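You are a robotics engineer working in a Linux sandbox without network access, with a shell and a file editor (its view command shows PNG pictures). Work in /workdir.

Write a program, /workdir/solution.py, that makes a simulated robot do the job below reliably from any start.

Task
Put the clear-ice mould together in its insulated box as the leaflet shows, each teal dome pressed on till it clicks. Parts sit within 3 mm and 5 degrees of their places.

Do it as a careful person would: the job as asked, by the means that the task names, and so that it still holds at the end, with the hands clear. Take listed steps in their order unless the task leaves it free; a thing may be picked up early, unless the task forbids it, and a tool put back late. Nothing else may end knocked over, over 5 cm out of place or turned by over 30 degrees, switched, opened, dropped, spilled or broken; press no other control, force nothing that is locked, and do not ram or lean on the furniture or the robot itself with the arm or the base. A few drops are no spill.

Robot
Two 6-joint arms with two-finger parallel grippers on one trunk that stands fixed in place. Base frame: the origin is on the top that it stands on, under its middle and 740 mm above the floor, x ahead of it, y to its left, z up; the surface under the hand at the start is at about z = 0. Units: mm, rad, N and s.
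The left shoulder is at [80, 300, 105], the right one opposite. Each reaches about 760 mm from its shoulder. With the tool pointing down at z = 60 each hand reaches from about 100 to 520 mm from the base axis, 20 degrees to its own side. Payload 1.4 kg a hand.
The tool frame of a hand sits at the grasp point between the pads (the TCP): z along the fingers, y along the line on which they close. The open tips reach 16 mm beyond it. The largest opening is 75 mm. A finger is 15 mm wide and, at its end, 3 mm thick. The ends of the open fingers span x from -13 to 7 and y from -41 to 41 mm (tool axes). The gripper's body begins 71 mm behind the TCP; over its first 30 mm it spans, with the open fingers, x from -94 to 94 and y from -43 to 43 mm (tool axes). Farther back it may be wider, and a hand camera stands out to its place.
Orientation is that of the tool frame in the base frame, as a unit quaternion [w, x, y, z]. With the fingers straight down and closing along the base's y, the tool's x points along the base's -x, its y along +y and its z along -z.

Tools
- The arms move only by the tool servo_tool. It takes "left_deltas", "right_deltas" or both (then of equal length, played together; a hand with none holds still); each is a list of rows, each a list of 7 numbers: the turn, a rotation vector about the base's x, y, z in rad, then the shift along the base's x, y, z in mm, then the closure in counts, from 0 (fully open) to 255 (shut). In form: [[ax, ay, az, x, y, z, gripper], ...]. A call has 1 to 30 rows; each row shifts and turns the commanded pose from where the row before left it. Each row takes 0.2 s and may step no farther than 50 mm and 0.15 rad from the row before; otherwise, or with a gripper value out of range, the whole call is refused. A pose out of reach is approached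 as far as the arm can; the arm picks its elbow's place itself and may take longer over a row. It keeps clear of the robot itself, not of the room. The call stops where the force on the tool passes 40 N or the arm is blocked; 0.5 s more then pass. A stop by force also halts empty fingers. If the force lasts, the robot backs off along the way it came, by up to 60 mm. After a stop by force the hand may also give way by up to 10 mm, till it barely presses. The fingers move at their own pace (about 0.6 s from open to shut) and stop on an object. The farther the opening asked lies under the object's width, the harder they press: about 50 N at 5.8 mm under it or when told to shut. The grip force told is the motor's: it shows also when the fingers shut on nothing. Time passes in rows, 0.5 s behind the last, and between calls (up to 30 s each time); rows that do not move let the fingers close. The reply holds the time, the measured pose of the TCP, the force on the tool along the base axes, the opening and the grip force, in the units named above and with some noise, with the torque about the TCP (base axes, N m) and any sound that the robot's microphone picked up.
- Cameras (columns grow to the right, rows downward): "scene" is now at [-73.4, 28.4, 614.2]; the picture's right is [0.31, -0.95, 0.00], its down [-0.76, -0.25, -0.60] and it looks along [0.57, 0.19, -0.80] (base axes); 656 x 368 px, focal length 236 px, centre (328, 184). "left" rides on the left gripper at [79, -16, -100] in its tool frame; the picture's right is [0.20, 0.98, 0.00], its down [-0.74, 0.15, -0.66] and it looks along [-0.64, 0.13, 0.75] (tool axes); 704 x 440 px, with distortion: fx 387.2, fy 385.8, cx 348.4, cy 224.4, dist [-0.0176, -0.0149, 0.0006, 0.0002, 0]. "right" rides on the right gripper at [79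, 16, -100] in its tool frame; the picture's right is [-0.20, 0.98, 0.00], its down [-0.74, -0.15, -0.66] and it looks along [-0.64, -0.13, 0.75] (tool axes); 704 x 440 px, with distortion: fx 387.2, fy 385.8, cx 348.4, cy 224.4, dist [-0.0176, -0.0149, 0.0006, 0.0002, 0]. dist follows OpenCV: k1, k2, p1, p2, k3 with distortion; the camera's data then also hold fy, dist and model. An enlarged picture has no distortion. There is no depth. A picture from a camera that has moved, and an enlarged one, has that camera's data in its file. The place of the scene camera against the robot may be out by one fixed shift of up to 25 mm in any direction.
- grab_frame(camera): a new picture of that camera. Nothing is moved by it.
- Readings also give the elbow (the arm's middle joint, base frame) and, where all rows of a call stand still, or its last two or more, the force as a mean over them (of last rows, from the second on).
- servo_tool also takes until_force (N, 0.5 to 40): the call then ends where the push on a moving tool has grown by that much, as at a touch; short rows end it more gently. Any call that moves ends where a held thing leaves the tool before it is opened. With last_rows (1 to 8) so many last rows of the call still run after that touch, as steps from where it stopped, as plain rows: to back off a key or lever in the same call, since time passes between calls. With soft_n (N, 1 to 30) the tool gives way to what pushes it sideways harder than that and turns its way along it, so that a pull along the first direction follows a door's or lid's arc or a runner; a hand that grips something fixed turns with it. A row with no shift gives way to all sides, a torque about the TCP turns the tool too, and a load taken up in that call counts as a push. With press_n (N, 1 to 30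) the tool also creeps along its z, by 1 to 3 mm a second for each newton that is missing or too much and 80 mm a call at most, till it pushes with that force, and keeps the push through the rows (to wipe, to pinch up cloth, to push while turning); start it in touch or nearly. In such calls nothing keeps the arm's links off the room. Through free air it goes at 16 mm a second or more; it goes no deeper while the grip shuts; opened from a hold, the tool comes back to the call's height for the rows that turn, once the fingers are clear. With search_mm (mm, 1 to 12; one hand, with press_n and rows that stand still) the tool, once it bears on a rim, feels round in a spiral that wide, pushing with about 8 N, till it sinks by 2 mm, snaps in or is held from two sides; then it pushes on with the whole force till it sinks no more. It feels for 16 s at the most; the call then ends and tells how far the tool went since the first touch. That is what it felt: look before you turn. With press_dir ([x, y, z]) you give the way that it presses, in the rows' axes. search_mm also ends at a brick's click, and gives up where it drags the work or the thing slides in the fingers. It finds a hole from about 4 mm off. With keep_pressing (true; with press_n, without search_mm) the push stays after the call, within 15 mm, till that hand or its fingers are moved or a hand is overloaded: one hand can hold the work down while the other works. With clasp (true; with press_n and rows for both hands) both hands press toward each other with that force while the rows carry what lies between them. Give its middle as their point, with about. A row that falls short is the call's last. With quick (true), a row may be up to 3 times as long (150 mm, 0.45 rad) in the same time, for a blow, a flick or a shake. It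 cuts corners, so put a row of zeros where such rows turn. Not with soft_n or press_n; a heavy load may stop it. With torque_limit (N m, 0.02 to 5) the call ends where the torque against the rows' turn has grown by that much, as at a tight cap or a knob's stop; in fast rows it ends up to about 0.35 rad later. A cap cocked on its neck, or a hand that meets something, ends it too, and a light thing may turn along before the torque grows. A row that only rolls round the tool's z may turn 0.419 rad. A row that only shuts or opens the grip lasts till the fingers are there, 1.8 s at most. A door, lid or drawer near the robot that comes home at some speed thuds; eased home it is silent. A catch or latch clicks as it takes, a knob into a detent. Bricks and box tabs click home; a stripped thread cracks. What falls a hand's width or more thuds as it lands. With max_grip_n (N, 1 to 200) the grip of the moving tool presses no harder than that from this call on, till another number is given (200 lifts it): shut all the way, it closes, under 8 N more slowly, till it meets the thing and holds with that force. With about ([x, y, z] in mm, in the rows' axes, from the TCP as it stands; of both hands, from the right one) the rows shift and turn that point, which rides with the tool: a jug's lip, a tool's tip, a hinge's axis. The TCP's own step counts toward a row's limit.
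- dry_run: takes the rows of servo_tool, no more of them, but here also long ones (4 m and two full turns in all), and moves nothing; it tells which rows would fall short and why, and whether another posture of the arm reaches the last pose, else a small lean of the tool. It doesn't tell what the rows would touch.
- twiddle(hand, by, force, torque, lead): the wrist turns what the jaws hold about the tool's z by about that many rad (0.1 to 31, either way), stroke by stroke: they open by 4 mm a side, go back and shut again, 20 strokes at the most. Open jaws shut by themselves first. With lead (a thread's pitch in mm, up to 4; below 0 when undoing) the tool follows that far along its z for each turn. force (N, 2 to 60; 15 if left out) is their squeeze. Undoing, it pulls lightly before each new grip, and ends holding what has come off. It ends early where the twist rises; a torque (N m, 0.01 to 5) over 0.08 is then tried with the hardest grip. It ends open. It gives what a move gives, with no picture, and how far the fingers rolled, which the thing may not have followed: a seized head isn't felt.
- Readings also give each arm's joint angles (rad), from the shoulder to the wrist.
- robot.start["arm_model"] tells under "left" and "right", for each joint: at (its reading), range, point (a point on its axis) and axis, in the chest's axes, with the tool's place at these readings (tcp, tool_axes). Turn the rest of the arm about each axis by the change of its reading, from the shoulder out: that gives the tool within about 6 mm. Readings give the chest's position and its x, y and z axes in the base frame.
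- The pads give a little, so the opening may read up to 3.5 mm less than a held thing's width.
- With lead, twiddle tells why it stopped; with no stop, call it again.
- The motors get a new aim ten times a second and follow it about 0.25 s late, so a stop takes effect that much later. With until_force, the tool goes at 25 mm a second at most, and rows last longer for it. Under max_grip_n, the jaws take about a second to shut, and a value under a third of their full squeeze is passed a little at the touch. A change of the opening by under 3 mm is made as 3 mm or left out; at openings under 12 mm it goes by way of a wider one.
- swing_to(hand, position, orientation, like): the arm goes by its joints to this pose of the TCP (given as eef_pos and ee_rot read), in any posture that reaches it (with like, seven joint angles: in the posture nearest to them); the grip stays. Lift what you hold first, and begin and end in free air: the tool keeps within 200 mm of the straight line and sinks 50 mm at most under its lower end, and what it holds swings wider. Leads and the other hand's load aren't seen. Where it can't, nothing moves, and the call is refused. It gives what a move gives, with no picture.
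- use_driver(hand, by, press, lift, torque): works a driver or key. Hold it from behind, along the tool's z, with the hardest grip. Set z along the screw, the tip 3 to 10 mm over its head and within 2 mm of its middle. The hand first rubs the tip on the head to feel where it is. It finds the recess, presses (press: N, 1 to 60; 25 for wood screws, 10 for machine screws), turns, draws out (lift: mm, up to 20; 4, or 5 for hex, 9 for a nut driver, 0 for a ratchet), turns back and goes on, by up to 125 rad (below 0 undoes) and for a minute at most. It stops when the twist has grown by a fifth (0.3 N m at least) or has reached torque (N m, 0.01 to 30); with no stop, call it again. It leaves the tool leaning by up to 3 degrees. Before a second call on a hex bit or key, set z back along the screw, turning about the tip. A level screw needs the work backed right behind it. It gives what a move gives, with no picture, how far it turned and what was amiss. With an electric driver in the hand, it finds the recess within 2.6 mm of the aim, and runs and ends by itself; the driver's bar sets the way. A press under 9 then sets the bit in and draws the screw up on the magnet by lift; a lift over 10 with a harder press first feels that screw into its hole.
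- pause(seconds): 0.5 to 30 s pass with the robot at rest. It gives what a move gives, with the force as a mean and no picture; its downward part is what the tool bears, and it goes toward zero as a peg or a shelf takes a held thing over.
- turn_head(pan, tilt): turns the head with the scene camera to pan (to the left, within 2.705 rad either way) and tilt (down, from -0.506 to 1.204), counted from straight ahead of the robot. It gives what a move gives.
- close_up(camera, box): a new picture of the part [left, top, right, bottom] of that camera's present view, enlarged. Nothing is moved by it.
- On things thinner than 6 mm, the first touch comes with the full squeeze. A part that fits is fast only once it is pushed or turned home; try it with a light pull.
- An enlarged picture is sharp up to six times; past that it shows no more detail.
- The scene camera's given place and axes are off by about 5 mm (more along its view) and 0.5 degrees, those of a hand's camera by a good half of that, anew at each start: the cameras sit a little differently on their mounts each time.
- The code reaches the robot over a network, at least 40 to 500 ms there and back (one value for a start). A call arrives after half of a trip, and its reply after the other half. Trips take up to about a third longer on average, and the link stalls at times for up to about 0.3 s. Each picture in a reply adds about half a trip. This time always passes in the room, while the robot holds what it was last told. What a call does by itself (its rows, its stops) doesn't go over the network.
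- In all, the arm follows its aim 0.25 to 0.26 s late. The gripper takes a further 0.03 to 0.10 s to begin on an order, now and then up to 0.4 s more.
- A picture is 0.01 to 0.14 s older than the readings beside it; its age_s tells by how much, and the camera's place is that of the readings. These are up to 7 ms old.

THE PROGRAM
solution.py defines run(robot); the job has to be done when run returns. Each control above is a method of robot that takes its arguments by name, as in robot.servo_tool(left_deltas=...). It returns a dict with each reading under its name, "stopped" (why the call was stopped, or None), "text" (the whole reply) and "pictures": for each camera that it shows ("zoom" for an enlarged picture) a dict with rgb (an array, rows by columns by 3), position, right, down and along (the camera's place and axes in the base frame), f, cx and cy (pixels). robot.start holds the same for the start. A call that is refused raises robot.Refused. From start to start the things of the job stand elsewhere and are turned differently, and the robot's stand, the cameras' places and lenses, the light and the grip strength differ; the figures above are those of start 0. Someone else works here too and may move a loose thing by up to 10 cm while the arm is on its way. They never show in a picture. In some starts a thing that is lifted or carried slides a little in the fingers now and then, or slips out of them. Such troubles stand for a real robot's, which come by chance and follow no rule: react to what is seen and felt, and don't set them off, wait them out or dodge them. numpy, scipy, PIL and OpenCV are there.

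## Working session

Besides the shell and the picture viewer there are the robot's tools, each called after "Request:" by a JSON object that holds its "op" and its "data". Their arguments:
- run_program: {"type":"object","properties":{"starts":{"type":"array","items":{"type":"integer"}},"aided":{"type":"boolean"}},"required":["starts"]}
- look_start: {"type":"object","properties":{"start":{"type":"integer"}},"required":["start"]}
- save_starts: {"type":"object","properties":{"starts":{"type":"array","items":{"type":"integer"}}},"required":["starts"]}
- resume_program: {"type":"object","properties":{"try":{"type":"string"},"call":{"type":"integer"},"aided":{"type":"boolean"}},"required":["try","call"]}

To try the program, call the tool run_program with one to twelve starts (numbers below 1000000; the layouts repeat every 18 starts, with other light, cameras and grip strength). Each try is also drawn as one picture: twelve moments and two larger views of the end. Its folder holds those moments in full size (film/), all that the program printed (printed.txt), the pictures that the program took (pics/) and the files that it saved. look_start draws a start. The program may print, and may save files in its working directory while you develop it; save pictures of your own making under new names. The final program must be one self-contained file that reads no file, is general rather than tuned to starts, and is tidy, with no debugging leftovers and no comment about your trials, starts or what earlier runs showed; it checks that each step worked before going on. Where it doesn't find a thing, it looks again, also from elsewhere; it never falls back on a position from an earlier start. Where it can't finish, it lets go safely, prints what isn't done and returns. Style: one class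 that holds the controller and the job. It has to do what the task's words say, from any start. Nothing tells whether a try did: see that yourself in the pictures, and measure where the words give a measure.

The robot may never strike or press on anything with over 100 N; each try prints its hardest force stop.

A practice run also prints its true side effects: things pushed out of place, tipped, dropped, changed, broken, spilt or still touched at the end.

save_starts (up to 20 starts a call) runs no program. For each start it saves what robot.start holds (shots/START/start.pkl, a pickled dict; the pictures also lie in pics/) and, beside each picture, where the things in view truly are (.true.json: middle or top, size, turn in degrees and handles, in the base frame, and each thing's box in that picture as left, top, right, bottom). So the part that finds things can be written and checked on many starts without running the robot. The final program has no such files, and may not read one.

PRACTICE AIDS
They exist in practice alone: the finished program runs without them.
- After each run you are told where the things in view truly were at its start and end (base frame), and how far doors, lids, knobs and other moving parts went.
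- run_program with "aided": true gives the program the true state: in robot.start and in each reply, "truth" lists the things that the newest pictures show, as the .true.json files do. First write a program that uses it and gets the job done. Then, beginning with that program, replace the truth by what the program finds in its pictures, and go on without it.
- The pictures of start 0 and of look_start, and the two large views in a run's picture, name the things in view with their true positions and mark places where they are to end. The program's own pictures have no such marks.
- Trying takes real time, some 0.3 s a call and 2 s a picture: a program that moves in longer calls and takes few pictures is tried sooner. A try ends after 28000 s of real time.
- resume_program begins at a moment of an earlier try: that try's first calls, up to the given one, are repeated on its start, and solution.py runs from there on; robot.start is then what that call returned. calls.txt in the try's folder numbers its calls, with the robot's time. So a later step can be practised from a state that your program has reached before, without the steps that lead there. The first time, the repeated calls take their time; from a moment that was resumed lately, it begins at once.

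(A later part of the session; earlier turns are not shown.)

```bash
cd /workdir; cat src/c_vision.py src/d_parts.py
```

```text
# ---------------------------------------------------------------- pictures

COLOURS = {'light': (.33, .34, .33), 'teal': (-1, .6, .4), 'blue': (-1, 0, 1), 'yellow': (-.3, 1.2, -1.2), 'orange': (1.3, -1.6, 0)}


def picture(camera, data):
    axes = ortho(np.array([data['right'], data['down'], data['along']], float).T)
    return Record(camera=camera, rgb=data['rgb'], size=np.array(data['rgb'].shape[1::-1]), told=pose(axes, data['position']),
                  f=np.array([data['f'], data.get('fy', data['f'])]), centre=np.array([data['cx'], data['cy']]) - .5,
                  dist=np.array(data.get('dist', np.zeros(5))), planes={})


def plane(pic, colour):
    if colour not in pic.planes:
        pic.planes[colour] = cv2.GaussianBlur(pic.rgb.astype(np.float32) @ np.float32(COLOURS[colour]), (0, 0), .7)
    return pic.planes[colour]


def project(pic, points):
    x, y = np.moveaxis(points[..., :2] / np.maximum(points[..., 2:], 1), -1, 0)
    k1, k2, p1, p2, _ = pic.dist
    r2 = np.minimum(x * x + y * y, 2)
    gain = 1 + k1 * r2 + k2 * r2 * r2
    bent = np.stack([x * gain + 2 * p1 * x * y + p2 * (r2 + 2 * x * x), y * gain + p1 * (r2 + 2 * y * y) + 2 * p2 * x * y], -1)
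    return bent * pic.f + pic.centre


def in_view(pic, points, border=3):
    uv = project(pic, points)
    return (points[..., 2] > 20) & (uv > border).all(-1) & (uv < pic.size - 1 - border).all(-1)


def sample(image, uv):
    uv = uv.astype(np.float32)
    return cv2.remap(image, uv[..., 0], uv[..., 1], cv2.INTER_LINEAR, borderMode=cv2.BORDER_REPLICATE)


def trace(pic, form, T, cover):
    """The visible outline of a shape whose pose in the camera is T, thinned out evenly in the picture."""
    o = outline(form, inv(T)[:3, 3], pic.told[2, :3] @ T[:3, :3])
    C = apply(T, o.points)
    uv = project(pic, C)
    step = project(pic, apply(T, o.points + .2 * o.along)) - uv
    normal = unit(np.c_[step[:, 1], -step[:, 0]])
    normal *= -np.sign((normal * (project(pic, apply(T, o.points + .2 * o.inward)) - uv)).sum(1))[:, None]
    seen = o.seen & in_view(pic, C) & (norm(step) * C[:, 2] > .03 * pic.f[0])
    seen[seen] = ~hidden(C[seen], np.zeros(3), cover)
    i = np.flatnonzero(seen)
    i = i[np.sort(np.unique(np.c_[uv[i] // 3, np.round(normal[i] * 1.2)], axis=0, return_index=True)[1])]
    return Record(index=i, points=o.points[i], uv=uv[i], normal=normal[i], tone=o.tone[i], weight=np.where(o.inner[i], .35, 1),
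                  colour=np.where(o.crease[i], 'light', form.colour), sigma=np.hypot(.45, .12 * pic.f[0] / C[i, 2]))


def find_edges(pic, t, reach):
    """Adds to a trace the three best edges across each of its points."""
    offsets = np.arange(-reach - 1, reach + 1.01, .5)
    slope = np.zeros((len(t.uv), len(offsets)), np.float32)
    for colour in set(t.colour):
        k = t.colour == colour
        normal = t.normal[k, None]
        for side, way, _ in corners((-1.2, 0, 1.2), (-1, 1), (0,)):
            at = t.uv[k, None] + side * normal[..., ::-1] * (-1, 1) + (offsets + .6 * way)[:, None] * normal
            slope[k] -= way / 3.6 * sample(plane(pic, colour), at)
    slope = np.where(t.tone[:, None] == 0, np.abs(slope), slope * t.tone[:, None])
    a, b, c = slope[:, :-2], slope[:, 1:-1], slope[:, 2:]
    peak = np.where((b >= a) & (b > c) & (b > 1.6), b, 0)
    peak[peak < .2 * peak.max(1, keepdims=True)] = 0
    best = np.argsort(-peak, 1)[:, :3]
    t.strength, skew, curve = (np.take_along_axis(m, best, 1) for m in (peak, a - c, a - 2 * b + c))
    t.found = offsets[1:-1][best] + .25 * skew / np.minimum(curve, -1e-6) * (t.strength > 0)


def misfit(pic, t, T, soft):
    """How far each point lies from its edge (px), its weight, and the derivative by a twist of the shape."""
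    C = apply(T, t.points)
    error = ((project(pic, C) - t.uv) * t.normal).sum(1)[:, None] - t.found
    scale = np.hypot(soft, 2 * t.sigma)
    best = (np.sqrt(t.strength) / (1 + (error / scale[:, None]) ** 2)).argmax(1)[:, None]
    error, strength = (np.take_along_axis(m, best, 1)[:, 0] for m in (error, t.strength))
    weight = np.minimum(strength / 5, 1) / (1 + (1.6 * error / scale) ** 2) ** 2 / (t.sigma ** 2 + soft ** 2 / 4)
    t.hit = (strength > 0) & (np.abs(error) < 2.2 * t.sigma)
    m = t.normal * pic.f / C[:, 2:]
    G = np.c_[m, -(m * C[:, :2]).sum(1) / C[:, 2]] @ T[:3, :3]
    return error, weight, np.c_[np.cross(t.points, G), G]


def point_motion(pic, T, points, root):
    """How the points move in the picture with each of the twists in root."""
    uv = project(pic, apply(T, points))
    return np.stack([project(pic, apply(T @ twist(.01 * x), points)) - uv for x in root.T], -1) / .01


def coarse_guesses(pic, t, motion, count):
    """The best of many trial poses, laid out along the ways in which the outline is least certain."""
    across = (motion * t.normal[..., None]).sum(1)
    _, spread, ways = np.linalg.svd(motion.reshape(-1, 6) / np.sqrt(len(across)), full_matrices=False)
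    cell = max(2., spread[0] / 7, (spread[:3].prod() / 60) ** (1 / 3))
    grids = [np.arange(-n, n + 1) * cell / s for s in spread[:4] for n in [int(3.3 * s / cell)]]
    trials = np.stack(np.meshgrid(*grids), -1).reshape(-1, 4)
    trials = trials[norm(trials) < 3.4] @ ways[:4]
    keep = np.arange(0, len(across), len(across) // 140 + 1)
    score = np.zeros(len(trials))
    for colour in set(t.colour[keep]):
        k = keep[t.colour[keep] == colour]
        image = cv2.GaussianBlur(plane(pic, colour), (0, 0), .45 * cell)
        slopes = np.dstack([cv2.Sobel(image, -1, 1, 0), cv2.Sobel(image, -1, 0, 1)]) * cell / 16
        at = t.uv[k, None] + np.einsum('pij,tj->pti', motion[k], trials)
        g = np.concatenate([sample(slopes, at[:, i:i + 20000]) for i in range(0, len(trials), 20000)], 1)
        size = norm(g)
        agree = -(g * t.normal[k, None]).sum(-1) / (size + 1e-6)
        agree = np.where(t.tone[k, None] == 0, np.abs(agree), np.maximum(agree * t.tone[k, None], 0))
        score += (agree ** 6 * size / (size + 4) * ((at > 0) & (at < pic.size)).all(-1)).sum(0)
    score *= 1 - .012 * norm(trials) ** 2
    guesses = []
    for _ in range(count):
        guesses.append(trials[score.argmax()])
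        score[norm((trials - guesses[-1]) @ ways.T * spread) < 2.5 * cell] = 0
    return guesses, cell


def fit_outline(pic, form, T, covariance, cover):
    """Fits the pose T of a shape in the camera to the picture. The prior is the covariance of a twist of the shape.

    Returns the twist and its covariance in units of the prior's root, with the share of the outline that was found.
    """
    root = np.linalg.cholesky(covariance)
    t = trace(pic, form, T, cover)
    if len(t.uv) < 12:
        return None
    motion = point_motion(pic, T, t.points, root)
    doubt = np.sqrt((motion ** 2).sum() / len(t.uv))
    gain = max(1, np.sqrt(pic.f[0] / 400))
    guesses, first = [np.zeros(6)], 3 * doubt + 3
    if doubt > 2.5:
        guesses, cell = coarse_guesses(pic, t, motion, 3)
        first = 2.5 * cell + 2
    fits = []
    for u in guesses:
        for reach in [r for r in (first, first / 2) if r > 5 * gain] + [4 * gain, 2.5 * gain]:
            t = trace(pic, form, T @ twist(root @ u), cover)
            if len(t.uv) < 12:
                break
            find_edges(pic, t, reach)
            for soft in reach * np.array([.6, .45, .3, .2, .1]) * (reach > 3 * gain):
                error, weight, J = misfit(pic, t, T @ twist(root @ u), soft)
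                J, weight = J @ root, weight * min(.3, 50 / len(weight))
                information = np.eye(6) + J.T @ (weight[:, None] * J)
                u = u - np.linalg.solve(information, u + J.T @ (weight * error))
        else:
            fits.append(Record(u=u, covariance=inv(information), root=root, share=np.average(t.hit, weights=t.weight),
                               hits=t.hit.sum(), trace=t))
    return max(fits, key=lambda fit: fit.hits * fit.share * (1 - .015 * fit.u @ fit.u), default=None)


def tints(pic):
    """Each pixel's log brightness and its tint, log(red / green) + i log(blue / green), both against the grey table's."""
    logs = np.log(pic.rgb.astype(np.float32) + 8)
    chroma = logs[..., 0] - logs[..., 1] + 1j * (logs[..., 2] - logs[..., 1])
    grey = (np.abs(chroma) < .15) & (pic.rgb[..., 1] > 70)
    grey.flat[0] = True
    return logs[..., 1] - np.median(logs[..., 1][grey]), chroma - chroma[grey].mean()


def likeness(pic, tint):
    """How much each pixel has of a tint. The tint 0 is white."""
    light, chroma = tints(pic)
    if tint == 0:
        return np.clip((light - .15) / .25, 0, 1) * np.exp(-(np.abs(chroma) / .2) ** 2)
    ratio = chroma / tint
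    return np.clip(np.minimum(ratio.real / .3 - 1, 5.5 - ratio.real / .4), 0, 1) * np.exp(-(ratio.imag * abs(tint) / .13) ** 2)


CELL = 10.
VOXELS = np.stack(np.meshgrid(np.arange(-100, 860, CELL), np.arange(-760, 860, CELL), np.arange(5, 150, CELL), indexing='ij'), -1)
UNSEEN, FILLED, EMPTY = range(3)


def carve(pic, camera, solids):
    """Tells of each voxel whether the picture shows bare table behind it, something else, or one of these solids before it."""
    light, chroma = tints(pic)
    other = cv2.dilate(np.float32((light < -.55) | (light > .3) | (np.abs(chroma) > .25)), np.ones((2, 2)))
    voxels = VOXELS.reshape(len(VOXELS), -1, 3)
    points = apply(inv(camera), voxels)
    state = np.where(sample(other, project(pic, points)) > .4, FILLED, EMPTY) * in_view(pic, points)
    state[state == FILLED] = np.where(hidden(voxels[state == FILLED], camera[:3, 3], solids), UNSEEN, FILLED)
    return state.reshape(VOXELS.shape[:3])


def distance_field(state):
    """The distance from the things that stand in the filled voxels. From above a flat thing can't be told from a tall
    one that hides as much of the table, so they are taken to be about half as tall as they might be."""
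    heights = np.cumprod(state == FILLED, 2).sum(2)
    heights = np.minimum(heights, .45 * ndimage.maximum_filter(heights, 9))
    solid = np.arange(30) + .5 < heights[..., None]
    solid[0, 0, 0] = True
    return CELL * (ndimage.distance_transform_edt(~solid) - ndimage.distance_transform_edt(solid) + solid - .5)


def outside(xy, a, b, r):
    """The distance from a rectangle with the half sizes a and b, grown by r."""
    dx, dy = np.abs(xy[..., 0]) - a, np.abs(xy[..., 1]) - b
    return np.hypot(np.maximum(dx, 0), np.maximum(dy, 0)) + np.minimum(np.maximum(dx, dy), 0) - r


def clearance(points, blocks):
    """The distance from the nearest of some upright blocks: rows of x, y, yaw, half length, half width, radius and top."""
    clear = np.full(points.shape[:-1], np.inf)
    for x, y, yaw, a, b, r, top in blocks:
        aside, above = outside((points[..., :2] - (x, y)) @ spin(Z, yaw)[:2, :2], a, b, r), points[..., 2] - top
        clear = np.minimum(clear, np.hypot(np.maximum(aside, 0), np.maximum(above, 0)) + np.minimum(np.maximum(aside, above), 0))
    return clear


def blobs(pic, camera, kind, count):
    """The likeliest poses of things of a kind, from their colour and size in a plan view. Their y points toward the robot."""
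    cell = 3.
    grid = np.stack(np.meshgrid(np.arange(-60, 780, cell), np.arange(-640, 840, cell), [kind.foot + kind.middle]), -1)[:, :, 0]
    points = apply(inv(camera), grid)
    plan = sample(likeness(pic, kind.tint).astype(np.float32), project(pic, points)) * in_view(pic, points)
    a, b, r = kind.footprint
    n = int((np.hypot(a, b) + r + kind.blur + 12) / cell)
    patch = np.stack(np.meshgrid(*[np.arange(-n, n + 1) * cell] * 2), -1)
    yaws = np.arange(0, np.pi, np.pi / 30) if a else [0.]
    scores = []
    for yaw in yaws:
        local = patch @ spin(Z, yaw)[:2, :2]
        d = outside(local, a, b, r)
        hole = np.any([norm(local - (x, 0)) < 25 for x in kind.holes] + [np.zeros(d.shape, bool)], 0)
        inner, outer = (d < 1.5) & ~hole, (d > kind.blur) & (d < kind.blur + 12) | hole
        scores.append(cv2.filter2D(plan, -1, np.float32(inner / inner.sum() - outer / outer.sum()), borderType=cv2.BORDER_CONSTANT))
    score, turn = np.max(scores, 0), np.argmax(scores, 0)
    found = []
    while len(found) < count and score.max() > .15:
        i = np.unravel_index(score.argmax(), score.shape)
        R = spin(Z, yaws[turn[i]])
        found.append(pose(R @ spin(Z, np.pi * (R[:, 1] @ grid[i] > 0)), (*grid[i][:2], kind.foot)))
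        score[norm(grid - grid[i]) < .8 * a + 1.5 * r + 10] = 0
    return found


# ---------------------------------------------------------------- the parts

HOLE_PITCH = 78.08


def grips(*points, turns=(0,), tilts=(-30, 50)):
    """The tool's poses in a part's frame for a hold at these points."""
    return np.concatenate([pose(tool_turn(turn, np.radians(np.arange(*tilts, 3))), p) @ shift(-PAD) for p in points for turn in turns])


def lying(middle, height, angle):
    """A round part tipped over by an angle toward eight sides, with its middle at this height."""
    return list(pose(spin(Z, np.arange(8) * np.pi / 4) @ spin(Y, np.radians(angle)), height * Z) @ shift(-middle * Z))


def kind(name, form, footprint, height, bulk=None, **more):
    """The footprint is (half length, half width, radius); the bulk is a list of (x, y, *footprint, top)."""
    rounded = footprint[0] == 0
    turns = pose(spin(Z, np.arange(0, 2 * np.pi, np.pi / (15 if rounded else 1))))
    plain = dict(count=3 if rounded else 1, sought=(7, .25 if rounded else .05), least=.7, foot=0, middle=height / 2, blur=8, holes=(),
                 fallen=[], squeeze=200, slack=.7, fall=4, play=(.008, .002, .003, .6, .5, .2))
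    return Record(name=name, form=form, footprint=footprint, height=height, round=rounded, turns=turns,
                  bulk=np.array(bulk or [(0, 0, *footprint, height)], float), **{**plain, **more})


def extent(kind, margin):
    """Points round a part, in its frame."""
    a, b, r = kind.footprint
    return corners(np.linspace(-1, 1, int(a / 20) + 2) * (a + r + margin), np.array([-1, 1]) * (b + r + margin), (0, kind.height))


def baffle_at(height, slant=0):
    return pose(spin(X, -np.radians(slant)), height * Z)


def deck_at(aside, height, slanted):
    """The deck with the lower edge of one corner at this height, and pushed toward that corner by so much."""
    corner = np.array([117, 48.85, 0])
    return shift(corner + (aside, aside, height)) @ pose(rot(np.radians((-4, 1.5, 0)) * slanted)) @ shift(-corner)


def backed(tools, back, upright=False):
    """The tool's poses drawn back, either straight up or halfway between that and along the fingers."""
    return shift(back * (Z if upright else unit(Z - tools[..., :3, 2]))) @ tools


# foot: its height as it is stored; width: between the pads; opening, release: of the fingers to take it and to let go;
# play: how far it may lie off its seat; fall: from how far above that it finds its own way in;
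# route: its poses on the way in, against the seat, each with the height from which it is lined up and sunk there.
BOX = kind('box', box_shape(), (135.5, 67.6, 0), 77.1, tint=-.17 + .16j, blur=30, sought=(15, .07),
           bulk=[(0, k * 58.7, 135.5, 8.9, 0, 77.1) for k in (-1, 1)] + [(k * 126.6, 0, 8.9, 67.6, 0, 77.1) for k in (-1, 1)])
LONG = kind('long baffle', baffle_shape('light', 0, 117, 39.1, True), (117, 2, 0), 56, foot=6, count=2, sought=(2, .015), least=.8,
            grips=grips((0, 0, 42), (-20, 0, 42), (20, 0, 42), (60, 0, 42)), width=4, opening=26, release=14,
            route=[(baffle_at(52, 4.5), 14), (baffle_at(26, 1.5), 0), (baffle_at(0), 0)])
SHORT = kind('short baffle', baffle_shape('orange', 1, 49, 31, False), (49, 2, 0), 56, foot=6, count=2, sought=(14, .15), middle=38, tint=.85 - 1.05j, blur=30,
             grips=grips((0, 0, 43), (15, 0, 43)), width=4, opening=26, release=16,
             route=[(baffle_at(53), 13), (baffle_at(22), 11), (baffle_at(0), 0)])
DECK = kind('deck', deck_shape(), (117, 48.9, 0), 26, middle=6, tint=0, blur=3, holes=(-HOLE_PITCH, 0, HOLE_PITCH),
            bulk=[(0, 0, 117, 48.9, 0, 6)] + [(0, k * 43.5, 15.5, 2.1, 0, 26) for k in (-1, 1)],
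            grips=grips((0, 43.5, 17), turns=(0, np.pi)), width=4.1, opening=26, release=16, slack=.8, play=(.004, .002, .004, .8, .8, .3),
            route=[(deck_at(-2, 1, 1), 11), (deck_at(6, 1, 1), 0), (deck_at(5, 0, 0), 0)])
CUP = kind('cup', cup_shape(), (0, 0, 30), 32, middle=24, tint=-.8 + .5j,
           grips=grips((0, 0, 25.5)), width=60, opening=75, release=67, route=[(shift(2.5 * Z), 14)], slack=.9, squeeze=25,
           fall=8, play=(.008, .008, .001, 1, 1, .3))
DOME = kind('dome', dome_shape(), (0, 0, 30), 36, middle=13, tint=-.79 - .07j,
            bulk=[(0, 0, 0, 0, 30, 18), (0, 0, 0, 0, 22, 28), (0, 0, 0, 0, 9, 36)],
            grips=grips((0, 0, 11)), width=60, opening=75, release=67, route=[(shift(2 * Z), 11)], slack=.6,
            play=(.004, .004, .001, .2, .2, .3))
VENT = kind('vent', vent_shape(), (0, 0, 9), 25, middle=19, tint=.22 - 1.2j, fallen=lying(19, 9, 90),
            grips=grips((0, 0, 19), tilts=(-120, 121)), width=18, opening=40, release=32, route=[(shift(0 * Z), 17)], slack=.5,
            squeeze=20, fall=6, play=(.03, .03, .001, .6, .6, .3))

# The leaflet's steps: what goes in, what carries it, and its seats on each of those.
STEPS = [(LONG, BOX, [shift((0, k * 31, 16)) for k in (-1, 1)]),
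         (SHORT, BOX, [pose(spin(Z, np.pi / 2), (k * 39.1, 0, 16)) for k in (-1, 1)]),
         (DECK, BOX, [shift((0, 0, 72))]),
         (CUP, DECK, [shift((x, 0, -13)) for x in DECK.holes]),
         (DOME, CUP, [shift((0, 0, 28))]),
         (VENT, DOME, [shift((0, 0, 25.1))])]
```

```bash
cd /workdir; sed -n 275,432p src/e_job.py
```

```text
        told, joints, _ = forward(hand, q)
        links, other = link_spheres(joints), other_hand(hand)
        radius, soft = np.r_[spheres[:, 3:], np.tile((42, 15), (5, 1))].T
        true, told = (np.concatenate([apply(T, spheres[:, :3]), links[:, 4:]], 1) for T in (self.tool_model(hand, q), told))
        room, own = np.minimum(true[..., 2], clearance(true, obstacles)), clearance(told, ARM_BASES)
        for centre in np.r_[link_spheres(forward(other, self.arms[other].q)[1]), apply(self.tool(other), [(0, 0, -30), (50, 0, -100), (-44, 0, -90)])]:
            own = np.minimum(own, norm(told - centre) - 75)
        for i in range(3):
            own[:, :-5] = np.minimum(own[:, :-5], norm(told[:, :-5] - links[:, i, None]) - 35)
        return np.exp(np.minimum(np.maximum((radius - room) / (soft + wary), (radius - own) / (soft + wary + 8)), 20)).max(1)

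    def strain(self, hand, q):
        arm = self.arms[hand]
        margin = np.minimum(q - arm.low - np.eye(6)[2] * .2, arm.high - q)
        cost = np.exp(-margin / .12).sum(-1) * 3 + .3 * q[..., 4] ** 4 + .04 * q[..., 5] ** 2
        return np.where((margin > .045).all(-1) & (np.abs(q[..., 4]) < 1.25), cost, np.inf)

    def rate(self, hand, kind, T, obstacles, route=None):
        """The cost of each turn of a part at T and each hold on it: to take it there, or to bring it there by a route."""
        holds = (kind.turns[:, None] @ kind.grips).reshape(-1, 4, 4)
        tools, tight = T @ holds, route or self.in_box(T)
        if route:
            ready = shift(route[0][1] * Z) @ T @ route[0][0] @ holds
            stops = [T @ route[-1][0] @ holds if kind is CUP else tools, ready, backed(ready, 20)]
        else:
            stops = [tools] + [backed(tools, back, kind.foot) for back in (35, 70)]
        tilt = np.arccos(np.clip(-tools[:, 2, 2], -1, 1))
        cost = np.where((tilt < 1.15) & (np.abs(tools[:, 2, 1]) < .12), 0, np.inf)
        for stop in stops:
            i = np.flatnonzero(np.isfinite(cost))
            q = self.postures(hand, stop[i])
            strain = self.strain(hand, q)
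            if route is DOME.route and stop is tools:
                strain = np.maximum(strain, self.strain(hand, q + yielding(hand, q, -12 * Z))) + np.maximum(PRESS - hardest_press(hand, q), 0) / 4
            fine = np.isfinite(strain)
            crowding = self.crowding(hand, q[fine], obstacles, kind.release if tight else kind.opening)
            strain[fine] += np.where(crowding < 1, 3 * crowding, np.inf)
            cost[i] = np.maximum(cost[i], strain)
        for failed in (tool for h, tool in self.setbacks if h == hand):
            cost += (norm((tools - failed)[:, :3, 3]) < 30) * (1.5 + 2 * (norm((tools - failed)[:, :3, :3].reshape(-1, 9)) < .4))
        cost += tilt ** 2 / 2 + 2 * np.maximum(tilt - .55, 0)
        return cost.reshape(len(kind.turns), -1) + (apply(kind.grips, [PAD])[:, 0, 0] / 90) ** 2

    def in_box(self, T):
        return outside(apply(inv(self.box.T), T[:3, 3]), *BOX.footprint) < 0

    # ------------------------------------------------------------ moving

    def send(self, hand, path, force=0 * Z, **options):
        """Leads the joints through a path. A moving joint's aim runs ahead of it by its friction, and further if it
        has stalled; the others are relieved. With a force, the aims lie beyond by as much as the joints yield to it."""
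        arm, rows = self.arms[hand], []
        last, lead, aim = arm.q, arm.aim - arm.q - DROOP, arm.q + DROOP
        for q in [*path, path[-1]]:
            way = np.sign(q - last) * (np.abs(q - last) > DEAD_BAND)
            friction = FRICTION + LOAD_FRICTION * np.abs(gravity_load(*forward(hand, q)))
            lead = np.where(way, way * (friction + .8 * np.clip(lead * way - friction, 0, .8 * friction)), lead)
            aim, last = np.where(way, q + DROOP + lead, aim), np.where(way, q, last)
            T = forward(hand, np.clip(aim + yielding(hand, q, force), arm.low + .012, arm.high - .012))[0]
            turn, step = rotvec(T @ inv(arm.command)), T[:3, 3] - arm.command[:3, 3]
            n = int(max(norm(turn) / .145, norm(step) / 48)) + 1
            turn, step = np.round(turn / n, 4), np.round(step / n, 1)       # as finely as the robot takes them
            rows += [[*turn.tolist(), *step.tolist(), int(round(255 * (1 - arm.opening / 75)))]] * n
            arm.command, arm.aim, arm.parked = pose(rot(n * turn) @ arm.command[:3, :3], arm.command[:3, 3] + n * step), aim, None
        for i in range(0, len(rows), 30):
            reply = self.robot.servo_tool(**{hand + '_deltas': rows[i:i + 30]}, **options)
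            self.read(reply)
            self.clicks += 'snap' in reply['text'] or 'click' in reply['text']
            if reply['stopped'] or 'out of reach' in reply['text']:
                arm.command, arm.aim, arm.anchored = forward(hand, arm.q)[0], arm.q, False
                break
        if arm.load and arm.gap < max(arm.load.kind.width - 6, 1.5):
            raise InterruptedError(f'the {arm.load.kind.name} has slipped out')
        return reply

    def glide(self, hand, goal, step=15., **options):
        """Moves the tool along a straight line."""
        start = self.tool(hand)
        turn, way = rotvec(goal @ inv(start)), goal[:3, 3] - start[:3, 3]
        n = int(max(norm(way) / step, norm(turn) / step * 200)) + 1
        s = np.arange(1, n + 1)[:, None] / n
        return self.send(hand, self.postures(hand, pose(rot(s * turn) @ start[:3, :3], start[:3, 3] + s * way)), **options)

    def travel(self, hand, goal, opening=None):
        """Moves the arm by its joints, and tells whether it got there."""
        arm = self.arms[hand]
        for lifts in (LIFTS, LIFTS[3:]):
            self.anchor(hand)
            path = self.path(hand, goal, lifts, max(arm.gap, opening or 0))
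            arm.opening = opening or arm.opening
            self.send(hand, path)
            if np.abs(arm.q - goal).max() < .08:
                self.anchor(hand)
                return True
        return False

    def path(self, hand, goal, lifts, gap):
        """The postures on the way to a goal, raised by as much as gives the arm room."""
        arm = self.arms[hand]
        s = np.linspace(0, 1, 61)[:, None]
        along, up = smooth((s - .12) / .76), smooth(np.minimum(s, 1 - s) / .3)
        obstacles, best = self.obstacles(), (np.inf, None)
        for lift in lifts:
            path = np.clip(arm.q + along * (goal - arm.q) - up * np.r_[0, lift, 0, 0, 0], arm.low + .02, arm.high - .02)
            T = forward(hand, path)[0]
            pace = np.max([norm(np.diff(T[:, :3, 3], axis=0)) / 38, norm(np.diff(path, axis=0)) / .15,
                           norm(np.diff(T[:, :3, :3], axis=0).reshape(-1, 9)) / .17], 0) + 1e-6
            crowding = self.crowding(hand, path[1:], obstacles, gap, 20, arm.load)
            cost = pace @ (1 + 40 * crowding ** 2) + 1000 * np.maximum(crowding - .9, 0).sum() + 10 * np.maximum(110 - wrist_reach(hand, path), 0).sum()
            if cost < best[0]:
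                best = cost, path, np.r_[0, pace.cumsum()]
        _, path, pace = best
        n = int(pace[-1]) + 4
        speed = np.minimum(np.minimum(np.arange(1, n + 1) / 2.5, np.arange(n, 0, -1) ** 1.5 / 8), 1)
        at = speed.cumsum() / speed.sum() * pace[-1]
        return np.stack([np.interp(at, pace, joint) for joint in path.T], 1)

    def park(self, *hands, posture=0):
        for hand in hands:
            if self.arms[hand].parked != posture and self.travel(hand, PARKS[posture] * (SIDE[hand], 1, 1, 1, 1, 1)):
                self.arms[hand].parked = posture

    def anchor(self, hand):
        """Makes the robot's command known, by giving it outright."""
        arm = self.arms[hand]
        if not arm.anchored:
            aim = raised(hand, arm.q, 15)
            T = forward(hand, aim)[0]
            with suppress(self.robot.Refused):
                self.read(self.robot.swing_to(hand=hand, position=T[:3, 3].tolist(),
                                              orientation=np.roll(Rotation.from_matrix(T[:3, :3]).as_quat(), 1).tolist()))
                arm.command, arm.aim, arm.anchored = T, aim, True

    def line_up(self, hand, goal, points, slack, tries=6):
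        """Brings points that ride on the tool to where they are at the goal. The fine work is done by the wrist, and by
        the shoulder for the height, as the big joints move in jerks. Tells whether the points were there already."""
        arm = self.arms[hand]
        for n in range(tries):
            at = apply(self.tool(hand), points)
            miss = apply(goal, points) - at
            rise = miss[:, 2].mean() * (abs(miss[:, 2].mean()) > 2.2)
            if norm(miss[:, :2]).max() < slack and not rise:
                return n == 0
            if norm(miss[:, :2].mean(0)) > 4.5 and n < 2:
                self.glide(hand, goal, 4)
                continue
            _, pivots, axes = forward(hand, arm.q)
            J = np.cross(axes[3:], at[:, None] - pivots[3:])[..., :2].transpose(0, 2, 1).reshape(-1, 3)
            wrist = np.linalg.solve(J.T @ J + 15 ** 2 * np.eye(3), J.T @ miss[:, :2].ravel())
            self.send(hand, [raised(hand, arm.q, .8 * rise) + np.r_[0, 0, 0, .9 * wrist]])
        return False

    def grip(self, hand, opening, **options):
        self.arms[hand].opening = opening
        self.send(hand, [self.arms[hand].q] * (6 if opening == 0 else 3), **options)

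    # ------------------------------------------------------------ handling a part
```

```bash
cd /workdir; cat dev/tail.py dev/mk.py dev/lib.py dev/ed.py; cat dev/sum.sh dev/seg.sh; cat dev/r1.py; ls runs | tail -30; nproc
```

```text
# ======== dev harness
import pickle, time, traceback, copy, os, zlib, base64
np.set_printoptions(precision=1, suppress=True, linewidth=200)
_fit = fit_outline
LAST = {}
def fit_outline(*a):
    LAST['fit'] = f = _fit(*a); LAST['args'] = a
    return f
class Proxy:
    def __init__(s, robot, job):
        s.r, s.job, s.n, s.start, s.Refused, s.t, s.truth = robot, job, 0, robot.start, robot.Refused, 0, {}
    def __getattr__(s, name):
        def call(**kw):
            r = getattr(s.r, name)(**kw); s.n += 1; s.t = r.get('time_s', s.t); s.last = r
            extra = [l for l in r['text'].split('\n') if l and not l.startswith(('time_s', 'left_', 'right_', 'chest', 'head pan', 'stops so far', 'left joints', 'right joints'))]
            if name in ('servo_tool', 'swing_to') and (extra or r['stopped']): s.job.note('  !!', name, r['stopped'], ' / '.join(extra)[:300])
            if 'truth' in r and name in ('grab_frame', 'close_up'): s.truth = r['truth']
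            return r
        return call
def brief(T):
    return '(%.1f %.1f %.1f|%.1f %.1f %.1f)' % (*T[:3, 3], *np.degrees(Rotation.from_matrix(T[:3, :3]).as_euler('xyz')))
class Dev(MouldBuilder):
    def __init__(s, robot):
        s.f = open('log.txt', 'w'); s.moves = []; s.k = 0; s.t0 = time.time(); s.drawn = None
        p = Proxy(robot, s)
        if RESUME:
            s.robot = p; st = pickle.loads(zlib.decompress(base64.b64decode(RESUME))); s.restore(st); s.read(robot.start)
        else: super().__init__(p)
    def note(s, *a):
        print('[%d %.0f]' % (s.robot.n, s.robot.t), *a, file=s.f, flush=True)
    def state(s):
        st = copy.deepcopy({k: v for k, v in s.__dict__.items() if k not in ('f', 'moves', 'k', 't0', 'robot', 'drawn', 'overview')}, {id(k): k.name for k in (BOX, *[x[0] for x in STEPS])})
        if hasattr(s, 'overview'): st['overview'] = Record(**{**s.overview.__dict__, 'rgb': None, 'planes': {}})
        return st
    def restore(s, st):
        kinds = {k.name: k for k in (BOX, *[x[0] for x in STEPS])}
        for b in st['bodies']: b.kind = kinds[b.kind]
        s.__dict__.update(st)
    def send(s, hand, path, force=0 * Z, **o):
        a = s.arms[hand]; q0 = a.q.copy(); r = super().send(hand, path, force, **o)
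        cq = inverse(hand, a.command); e = forward(hand, a.q)[0][:3, 3] - forward(hand, path[-1])[0][:3, 3]
        s.moves.append(dict(n=s.robot.n, hand=hand, q0=q0, path=np.array(path), q=a.q.copy(), cmd=cq, force=force if force.any() else None, F=a.force))
        s.note('    move', hand[0], len(path), brief(s.where(a.load)) if a.load else 'z %.1f' % s.tool(hand)[2, 3], 'e', e, 'eq', np.round((a.q - path[-1]) * 1e3).astype(int), 'F', np.round(a.force).astype(int), 'gap', a.gap, '' if not force.any() else 'push %.0f' % norm(force))
        return r
    def flush(s):
        if s.drawn: cv2.imwrite('o%03d.jpg' % s.drawn[2], s.drawn[1][..., ::-1], [1, 90])
    def track(s, pic, body, *a, **k):
        if not s.drawn or s.drawn[0] is not pic:
            s.flush(); s.k += 1; s.drawn = (pic, pic.rgb.copy(), s.k)
            cv2.imwrite('p%03d.png' % s.k, pic.rgb[..., ::-1])
        if body.index and not os.path.exists('s%03d_%d.pkl' % (s.k, body.index.start)):
            pickle.dump((s.state(), Record(**{**pic.__dict__, 'rgb': None, 'planes': {}}), [b is body for b in s.bodies].index(True)), open('s%03d_%d.pkl' % (s.k, body.index.start), 'wb'))
        r = super().track(pic, body, *a, **k); f = LAST['fit']
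        if f and not (k.get('trial') and r and len(a) and a[0] < .5):
            for p, h in zip(f.trace.uv, f.trace.hit): cv2.circle(s.drawn[1], tuple(np.round(p).astype(int).tolist()), 1, ((0, 255, 0) if r else (255, 255, 0)) if h else (255, 0, 0), 1)
        name = getattr(body.kind, 'name', 'fingers')
        s.note('  o%03d' % s.k, pic.camera, name, 'held' if body.hand else 'trial' if k.get('trial') else '', 'OK' if r else 'FAIL', f and 'share %.2f hits %d u2 %.1f d %s %s' % (f.share, f.hits, f.u @ f.u, np.degrees(f.root @ f.u)[:3], (f.root @ f.u)[3:]), brief(s.where(body)) if r and body.index else '')
        return r
    def plan(s, kind, seats):
        pickle.dump(s.state(), open('state_%d.pkl' % s.robot.n, 'wb'))
        if kind.name == STOP: raise RuntimeError('dev stop')
        p = super().plan(kind, seats)
        s.note('PLAN', kind.name, p.hand, 'tilt %.0f' % np.degrees(np.arccos(-(p.part.T @ p.hold)[2, 2])), 'grip', apply(p.hold, PAD), 'cost %.1f' % p.cost, brief(p.part.T), '->', brief(s.seat_pose(p.seat)))
        if not p.seat.final: s.note('NOTE detour')
        if lean(p.part.T) > .3: s.note('NOTE fallen')
        return p
    def seated(s, part, seat, hand=None):
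        r = super().seated(part, seat, hand); o = part.T is not None and inv(s.seat_pose(seat)) @ part.T
        s.note('SEATED' if hand else 'INSPECT', r, '(%.1f %.1f %.1f|%.1f)' % (*o[:3, 3], np.degrees(lean(o))) if part.T is not None else 'unseen')
        return r
    def carry(s, m):
        try: return super().carry(m)
        except InterruptedError as e:
            s.note('NOTE SLIP', s.robot.n, brief(s.where(m.part))); raise
def _wrap(name):
    def f(s, *a, **k):
        r = getattr(super(Dev, s), name)(*a, **k); s.note(name.upper(), r)
        return r
    setattr(Dev, name, f)
for _n in ('take_hold', 'put', 'lower', 'press', 'survey', 'let_go'):
    if hasattr(MouldBuilder, _n): _wrap(_n)
def run(robot):
    j = Dev(robot)
    if RESUME: j.survey = lambda: None
    try: j.run()
    except Exception:
        j.note(traceback.format_exc()); print(traceback.format_exc()[-200:])
    j.flush(); pickle.dump(j.moves, open('moves.pkl', 'wb'))
    print('calls', j.robot.n, 'robot s', j.robot.t, 'real s', round(time.time() - j.t0))
"""mk.py [stop=kind] [resume=path] [final]"""
import sys,glob,zlib,base64
o=dict(a.split('=') if '=' in a else (a,1) for a in sys.argv[1:])
s=''.join(open(f).read() for f in sorted(glob.glob('/workdir/src/[a-z]_*.py')))
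if 'final' not in o:
    res=base64.b64encode(zlib.compress(open(o['resume'],'rb').read())).decode() if 'resume' in o else ''
    s+='\nSTOP=%r\nRESUME=%r\n'%(o.get('stop',''),res)+open('/workdir/dev/tail.py').read()
    if 'extra' in o: s+=open(o['extra']).read()
compile(s,'solution.py','exec'); open('/workdir/solution.py','w').write(s)
import sys,pickle,time,inspect,json,glob,os
for _f in sorted(glob.glob('/workdir/src/[a-z]_*.py')): exec(compile(open(_f).read(),_f,'exec'),globals())
from mont import montage
np.set_printoptions(precision=2,suppress=True,linewidth=180)
def draw(pic,traces,scale=1):
    im=cv2.resize(pic.rgb,None,fx=scale,fy=scale,interpolation=cv2.INTER_CUBIC)
    for t in traces:
        for p,h in zip(t.uv,getattr(t,'hit',np.zeros(len(t.uv),bool))):
            cv2.circle(im,tuple(np.round((p+.5)*scale-.5).astype(int).tolist()),1,(0,255,0) if h else (255,0,0),-1 if scale>1 else 1)
    return im
def defaults(fn): return {k:float(v.default) for k,v in inspect.signature(fn).parameters.items() if v.default is not inspect._empty}
def bundle(obs,poses,build,par,free,iters=(5,4,3,2.5,2.5),pri=(.03,10)):
    """obs: (pic,key,cover) ; poses[key]: world in camera; build(par)->[(shape,T)]"""
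    keys=sorted(poses); n=len(free)
    for reach in iters:
        base=build(par); pert=[build({**par,k:par[k]+1e-3}) for k in free]
        H=np.diag(np.r_[np.full(n,.25),np.tile([pri[0]**-2]*3+[pri[1]**-2]*3,len(keys))]); g=np.zeros(len(H)); out=[]
        for pic,key,cover in obs:
            W=poses[key]; trs=[]
            for j,(sh,T) in enumerate(base):
                t=trace(pic,sh,W@T,list(cover)+[e for jj,(s2,T2) in enumerate(base) if jj!=j for e in moved(W@T2,s2.solids)])
                if not len(t.uv): continue
                gain=max(1,np.sqrt(pic.f[0]/400)); find_edges(pic,t,reach*gain); trs.append(t)
                e,w,Jc=misfit(pic,t,W@T,.25*reach*gain*(reach>3)); Jc=Jc@adjoint(inv(W@T)); Js=np.zeros((len(e),n))
                for a,b in enumerate(pert):
                    s2,T2=b[j]; P2=outline(s2,inv(W@T)[:3,3]).points
                    if len(P2)==len(sh.edges)+2*len(sh.lathe): Js[:,a]=((project(pic,apply(W@T2,P2[t.index]))-t.uv)*t.normal).sum(1)/1e-3
                ix=np.r_[np.arange(n),n+6*keys.index(key)+np.arange(6)]; Jm=np.c_[Js,Jc]
                H[np.ix_(ix,ix)]+=Jm.T@(w[:,None]*Jm); g[ix]+=Jm.T@(w*e)
            out.append(trs)
        d=-np.linalg.solve(H,g)
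        for a,k in enumerate(free): par[k]+=d[a]
        for a,k in enumerate(keys): poses[k]=twist(d[n+6*a:n+6*a+6])@poses[k]
    sd=np.sqrt(np.diag(np.linalg.inv(H)))
    print(' '.join(f'{k}={par[k]:.2f}({sd[a]:.2f})' for a,k in enumerate(free)),'hit',np.array([np.concatenate([t.hit for t in o]).mean() for o in out if o]))
    return out
def restore(run,k,idx=None,start=0):
    d=glob.glob('/workdir/runs/%s*'%run)[0]; f=sorted(glob.glob(d+'/s%03d_%s.pkl'%(k,'*' if idx is None else idx)))[0]
    st,pic,i=pickle.load(open(f,'rb')); j=MouldBuilder(Record(start=pickle.load(open(f'/workdir/shots/{start}/start.pkl','rb'))))
    kinds={k.name:k for k in (BOX,*[x[0] for x in STEPS])}
    for b in st['bodies']: b.kind=kinds[b.kind]
    j.__dict__.update(st); pic.rgb=cv2.imread(d+'/p%03d.png'%k)[...,::-1].copy(); pic.planes={}
    return j,pic,j.bodies[i]
A,B,C,D,J,T=['/workdir/'+f for f in('src/a_kin.py','src/b_shapes.py','src/c_vision.py','src/d_parts.py','src/e_job.py','dev/tail.py')]
def sub(f,a,b,n=1):
    s=open(f).read(); assert s.count(a)>=1,(f,a); open(f,'w').write(s.replace(a,b) if n==0 else s.replace(a,b,n))
def cut(f,a,b,new):
    s=open(f).read(); i=s.index(a); j=s.index(b,i) if b else len(s); open(f,'w').write(s[:i]+new+s[j:])
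#!/bin/bash
# compact per-part summary of a run
for d in /workdir/runs/$1*; do echo "== $(basename $d)"; python3 - $d <<'P'
import sys,re
out=[];cur=''
for l in open(sys.argv[1]+'/log.txt'):
    m=re.match(r'\[(\d+) (\d+)\] +(.*)',l)
    if not m:
        if 'Error' in l: cur+=' '+l.strip()
        continue
    n,t,s=m.groups()
    if s.startswith('PLAN'):
        out.append(cur); g=re.match(r'PLAN (.*) (left|right) tilt (\S+)',s); cur='%s %s %s%s:'%(n,g[1][:5].strip(),g[2][0],g[3])
    elif s.startswith('TAKE_HOLD F'): cur+=' nopick'
    elif s.startswith('LOWER F'): cur+=' LOWER-F@'+n
    elif s.startswith('PRESS F'): cur+=' PRESS-F@'+n
    elif s.startswith('SEATED'): cur+=' '+s[7:].replace('True ','').replace('-0.0','0').replace('0.0','0')
    elif s.startswith('!!'): snd=re.search(r'heard: ([^/]*)',s); cur+=' !'+(snd[1].strip() if snd else '')+(s[14:75] if not s.startswith('!! servo_tool None heard') else ''); want=bool(snd)
    elif s.startswith('move') and 'push' in s and cur.endswith('snap'): cur+='@'+s.split('push ')[1]
    elif s.startswith('INSPECT F'): cur+=' '+s
    elif s.startswith('NOTE'): cur+=' '+s[5:]
out.append(cur+' end@%s %ss'%(n,t)); print('\n'.join(out[1:]))
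P
done
#!/bin/bash
awk -F'[][ ]' -v a=$2 -v b=$3 '$2>=a && $2<=b' /workdir/runs/$1*/log.txt | sed 's/-0\.0/0/g; s/ \+/ /g; s/\[ /[/g' | cut -c1-${4:-150}
from lib import *
import collections
START=pickle.load(open('/workdir/shots/0/start.pkl','rb'))
KINDS={k.name:k for k in (BOX,*[x[0] for x in STEPS])}
def cases(pattern,names,maxk=220):
    for d in sorted(glob.glob('/workdir/runs/'+pattern)):
        for f in sorted(glob.glob(d+'/s[0-9]*.pkl')):
            k=int(os.path.basename(f)[1:].split('_')[0])
            if k>maxk or ('start13' in d and k>110): continue
            st,pic,i=pickle.load(open(f,'rb'))
            if st['bodies'][i].kind not in names: continue
            j=MouldBuilder.__new__(MouldBuilder)
            for b in st['bodies']: b.kind=KINDS[b.kind]
            j.__dict__.update(st); pic.rgb=cv2.imread(d+'/p%03d.png'%k)[...,::-1].copy(); pic.planes={}
            yield os.path.basename(d),k,j,pic,j.bodies[i]
if __name__=='__main__':
  stats=collections.defaultdict(list); data=[]
  for run,k,j,pic,b in cases('013_*',('cup','dome','vent')):
    cam,_=j.camera(pic); T=inv(cam)@j.where(b); cover=moved(inv(cam),j.cover(pic,b))
    if not b.hand and b.seat is None and pic.camera=='scene': continue
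    f=fit_outline(pic,b.kind.form,T,np.diag([.02,.02,.01,1.5,1.5,1.5])**2,cover)
    if not f: continue
    data.append((run,k,b.kind.name,'held' if b.hand else 'seated' if b.seat else 'loose',pic,T@twist(f.root@f.u),cover,f.share,f.hits))
    pic.rgb=None; pic.planes={}
    if f.share<.4: continue
    t=f.trace; n=len(b.kind.form.edges)
    for i,p,h,c,s in zip(t.index,t.points,t.hit,t.colour,t.found[:,0]):
        stats[b.kind.name,'held' if b.hand else 'scene' if pic.camera=='scene' else 'hand',('ring %.1f %.1f'%(norm(p[:2]),p[2]) if i<n else 'lathe z%d'%(p[2]//6*6)),'crease' if c=='light' else 'sil'].append(h)
  pickle.dump(data,open('r1.pkl','wb'))
  rows=sorted({(k[0],k[2],k[3]) for k in stats})
  for r in rows:
    cells=[stats.get((r[0],m,r[1],r[2]),[]) for m in ('held','hand','scene')]
    if sum(map(len,cells))>300: print(*r,' | '.join('%5d %.2f'%(len(c),np.mean(c) if c else 0) for c in cells))
003_start9
004_start5
004_start9
005_start9
006_start9
007_start9
008_start9
009_start5
009_start9
010_start0
010_start9
011_start0
011_start12
011_start3
011_start9
012_start12
013_start0
013_start1
013_start11
013_start12
013_start13
013_start15
013_start17
013_start2
013_start4
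013_start6
013_start7
013_start9
014_start7
015_start7
2
```

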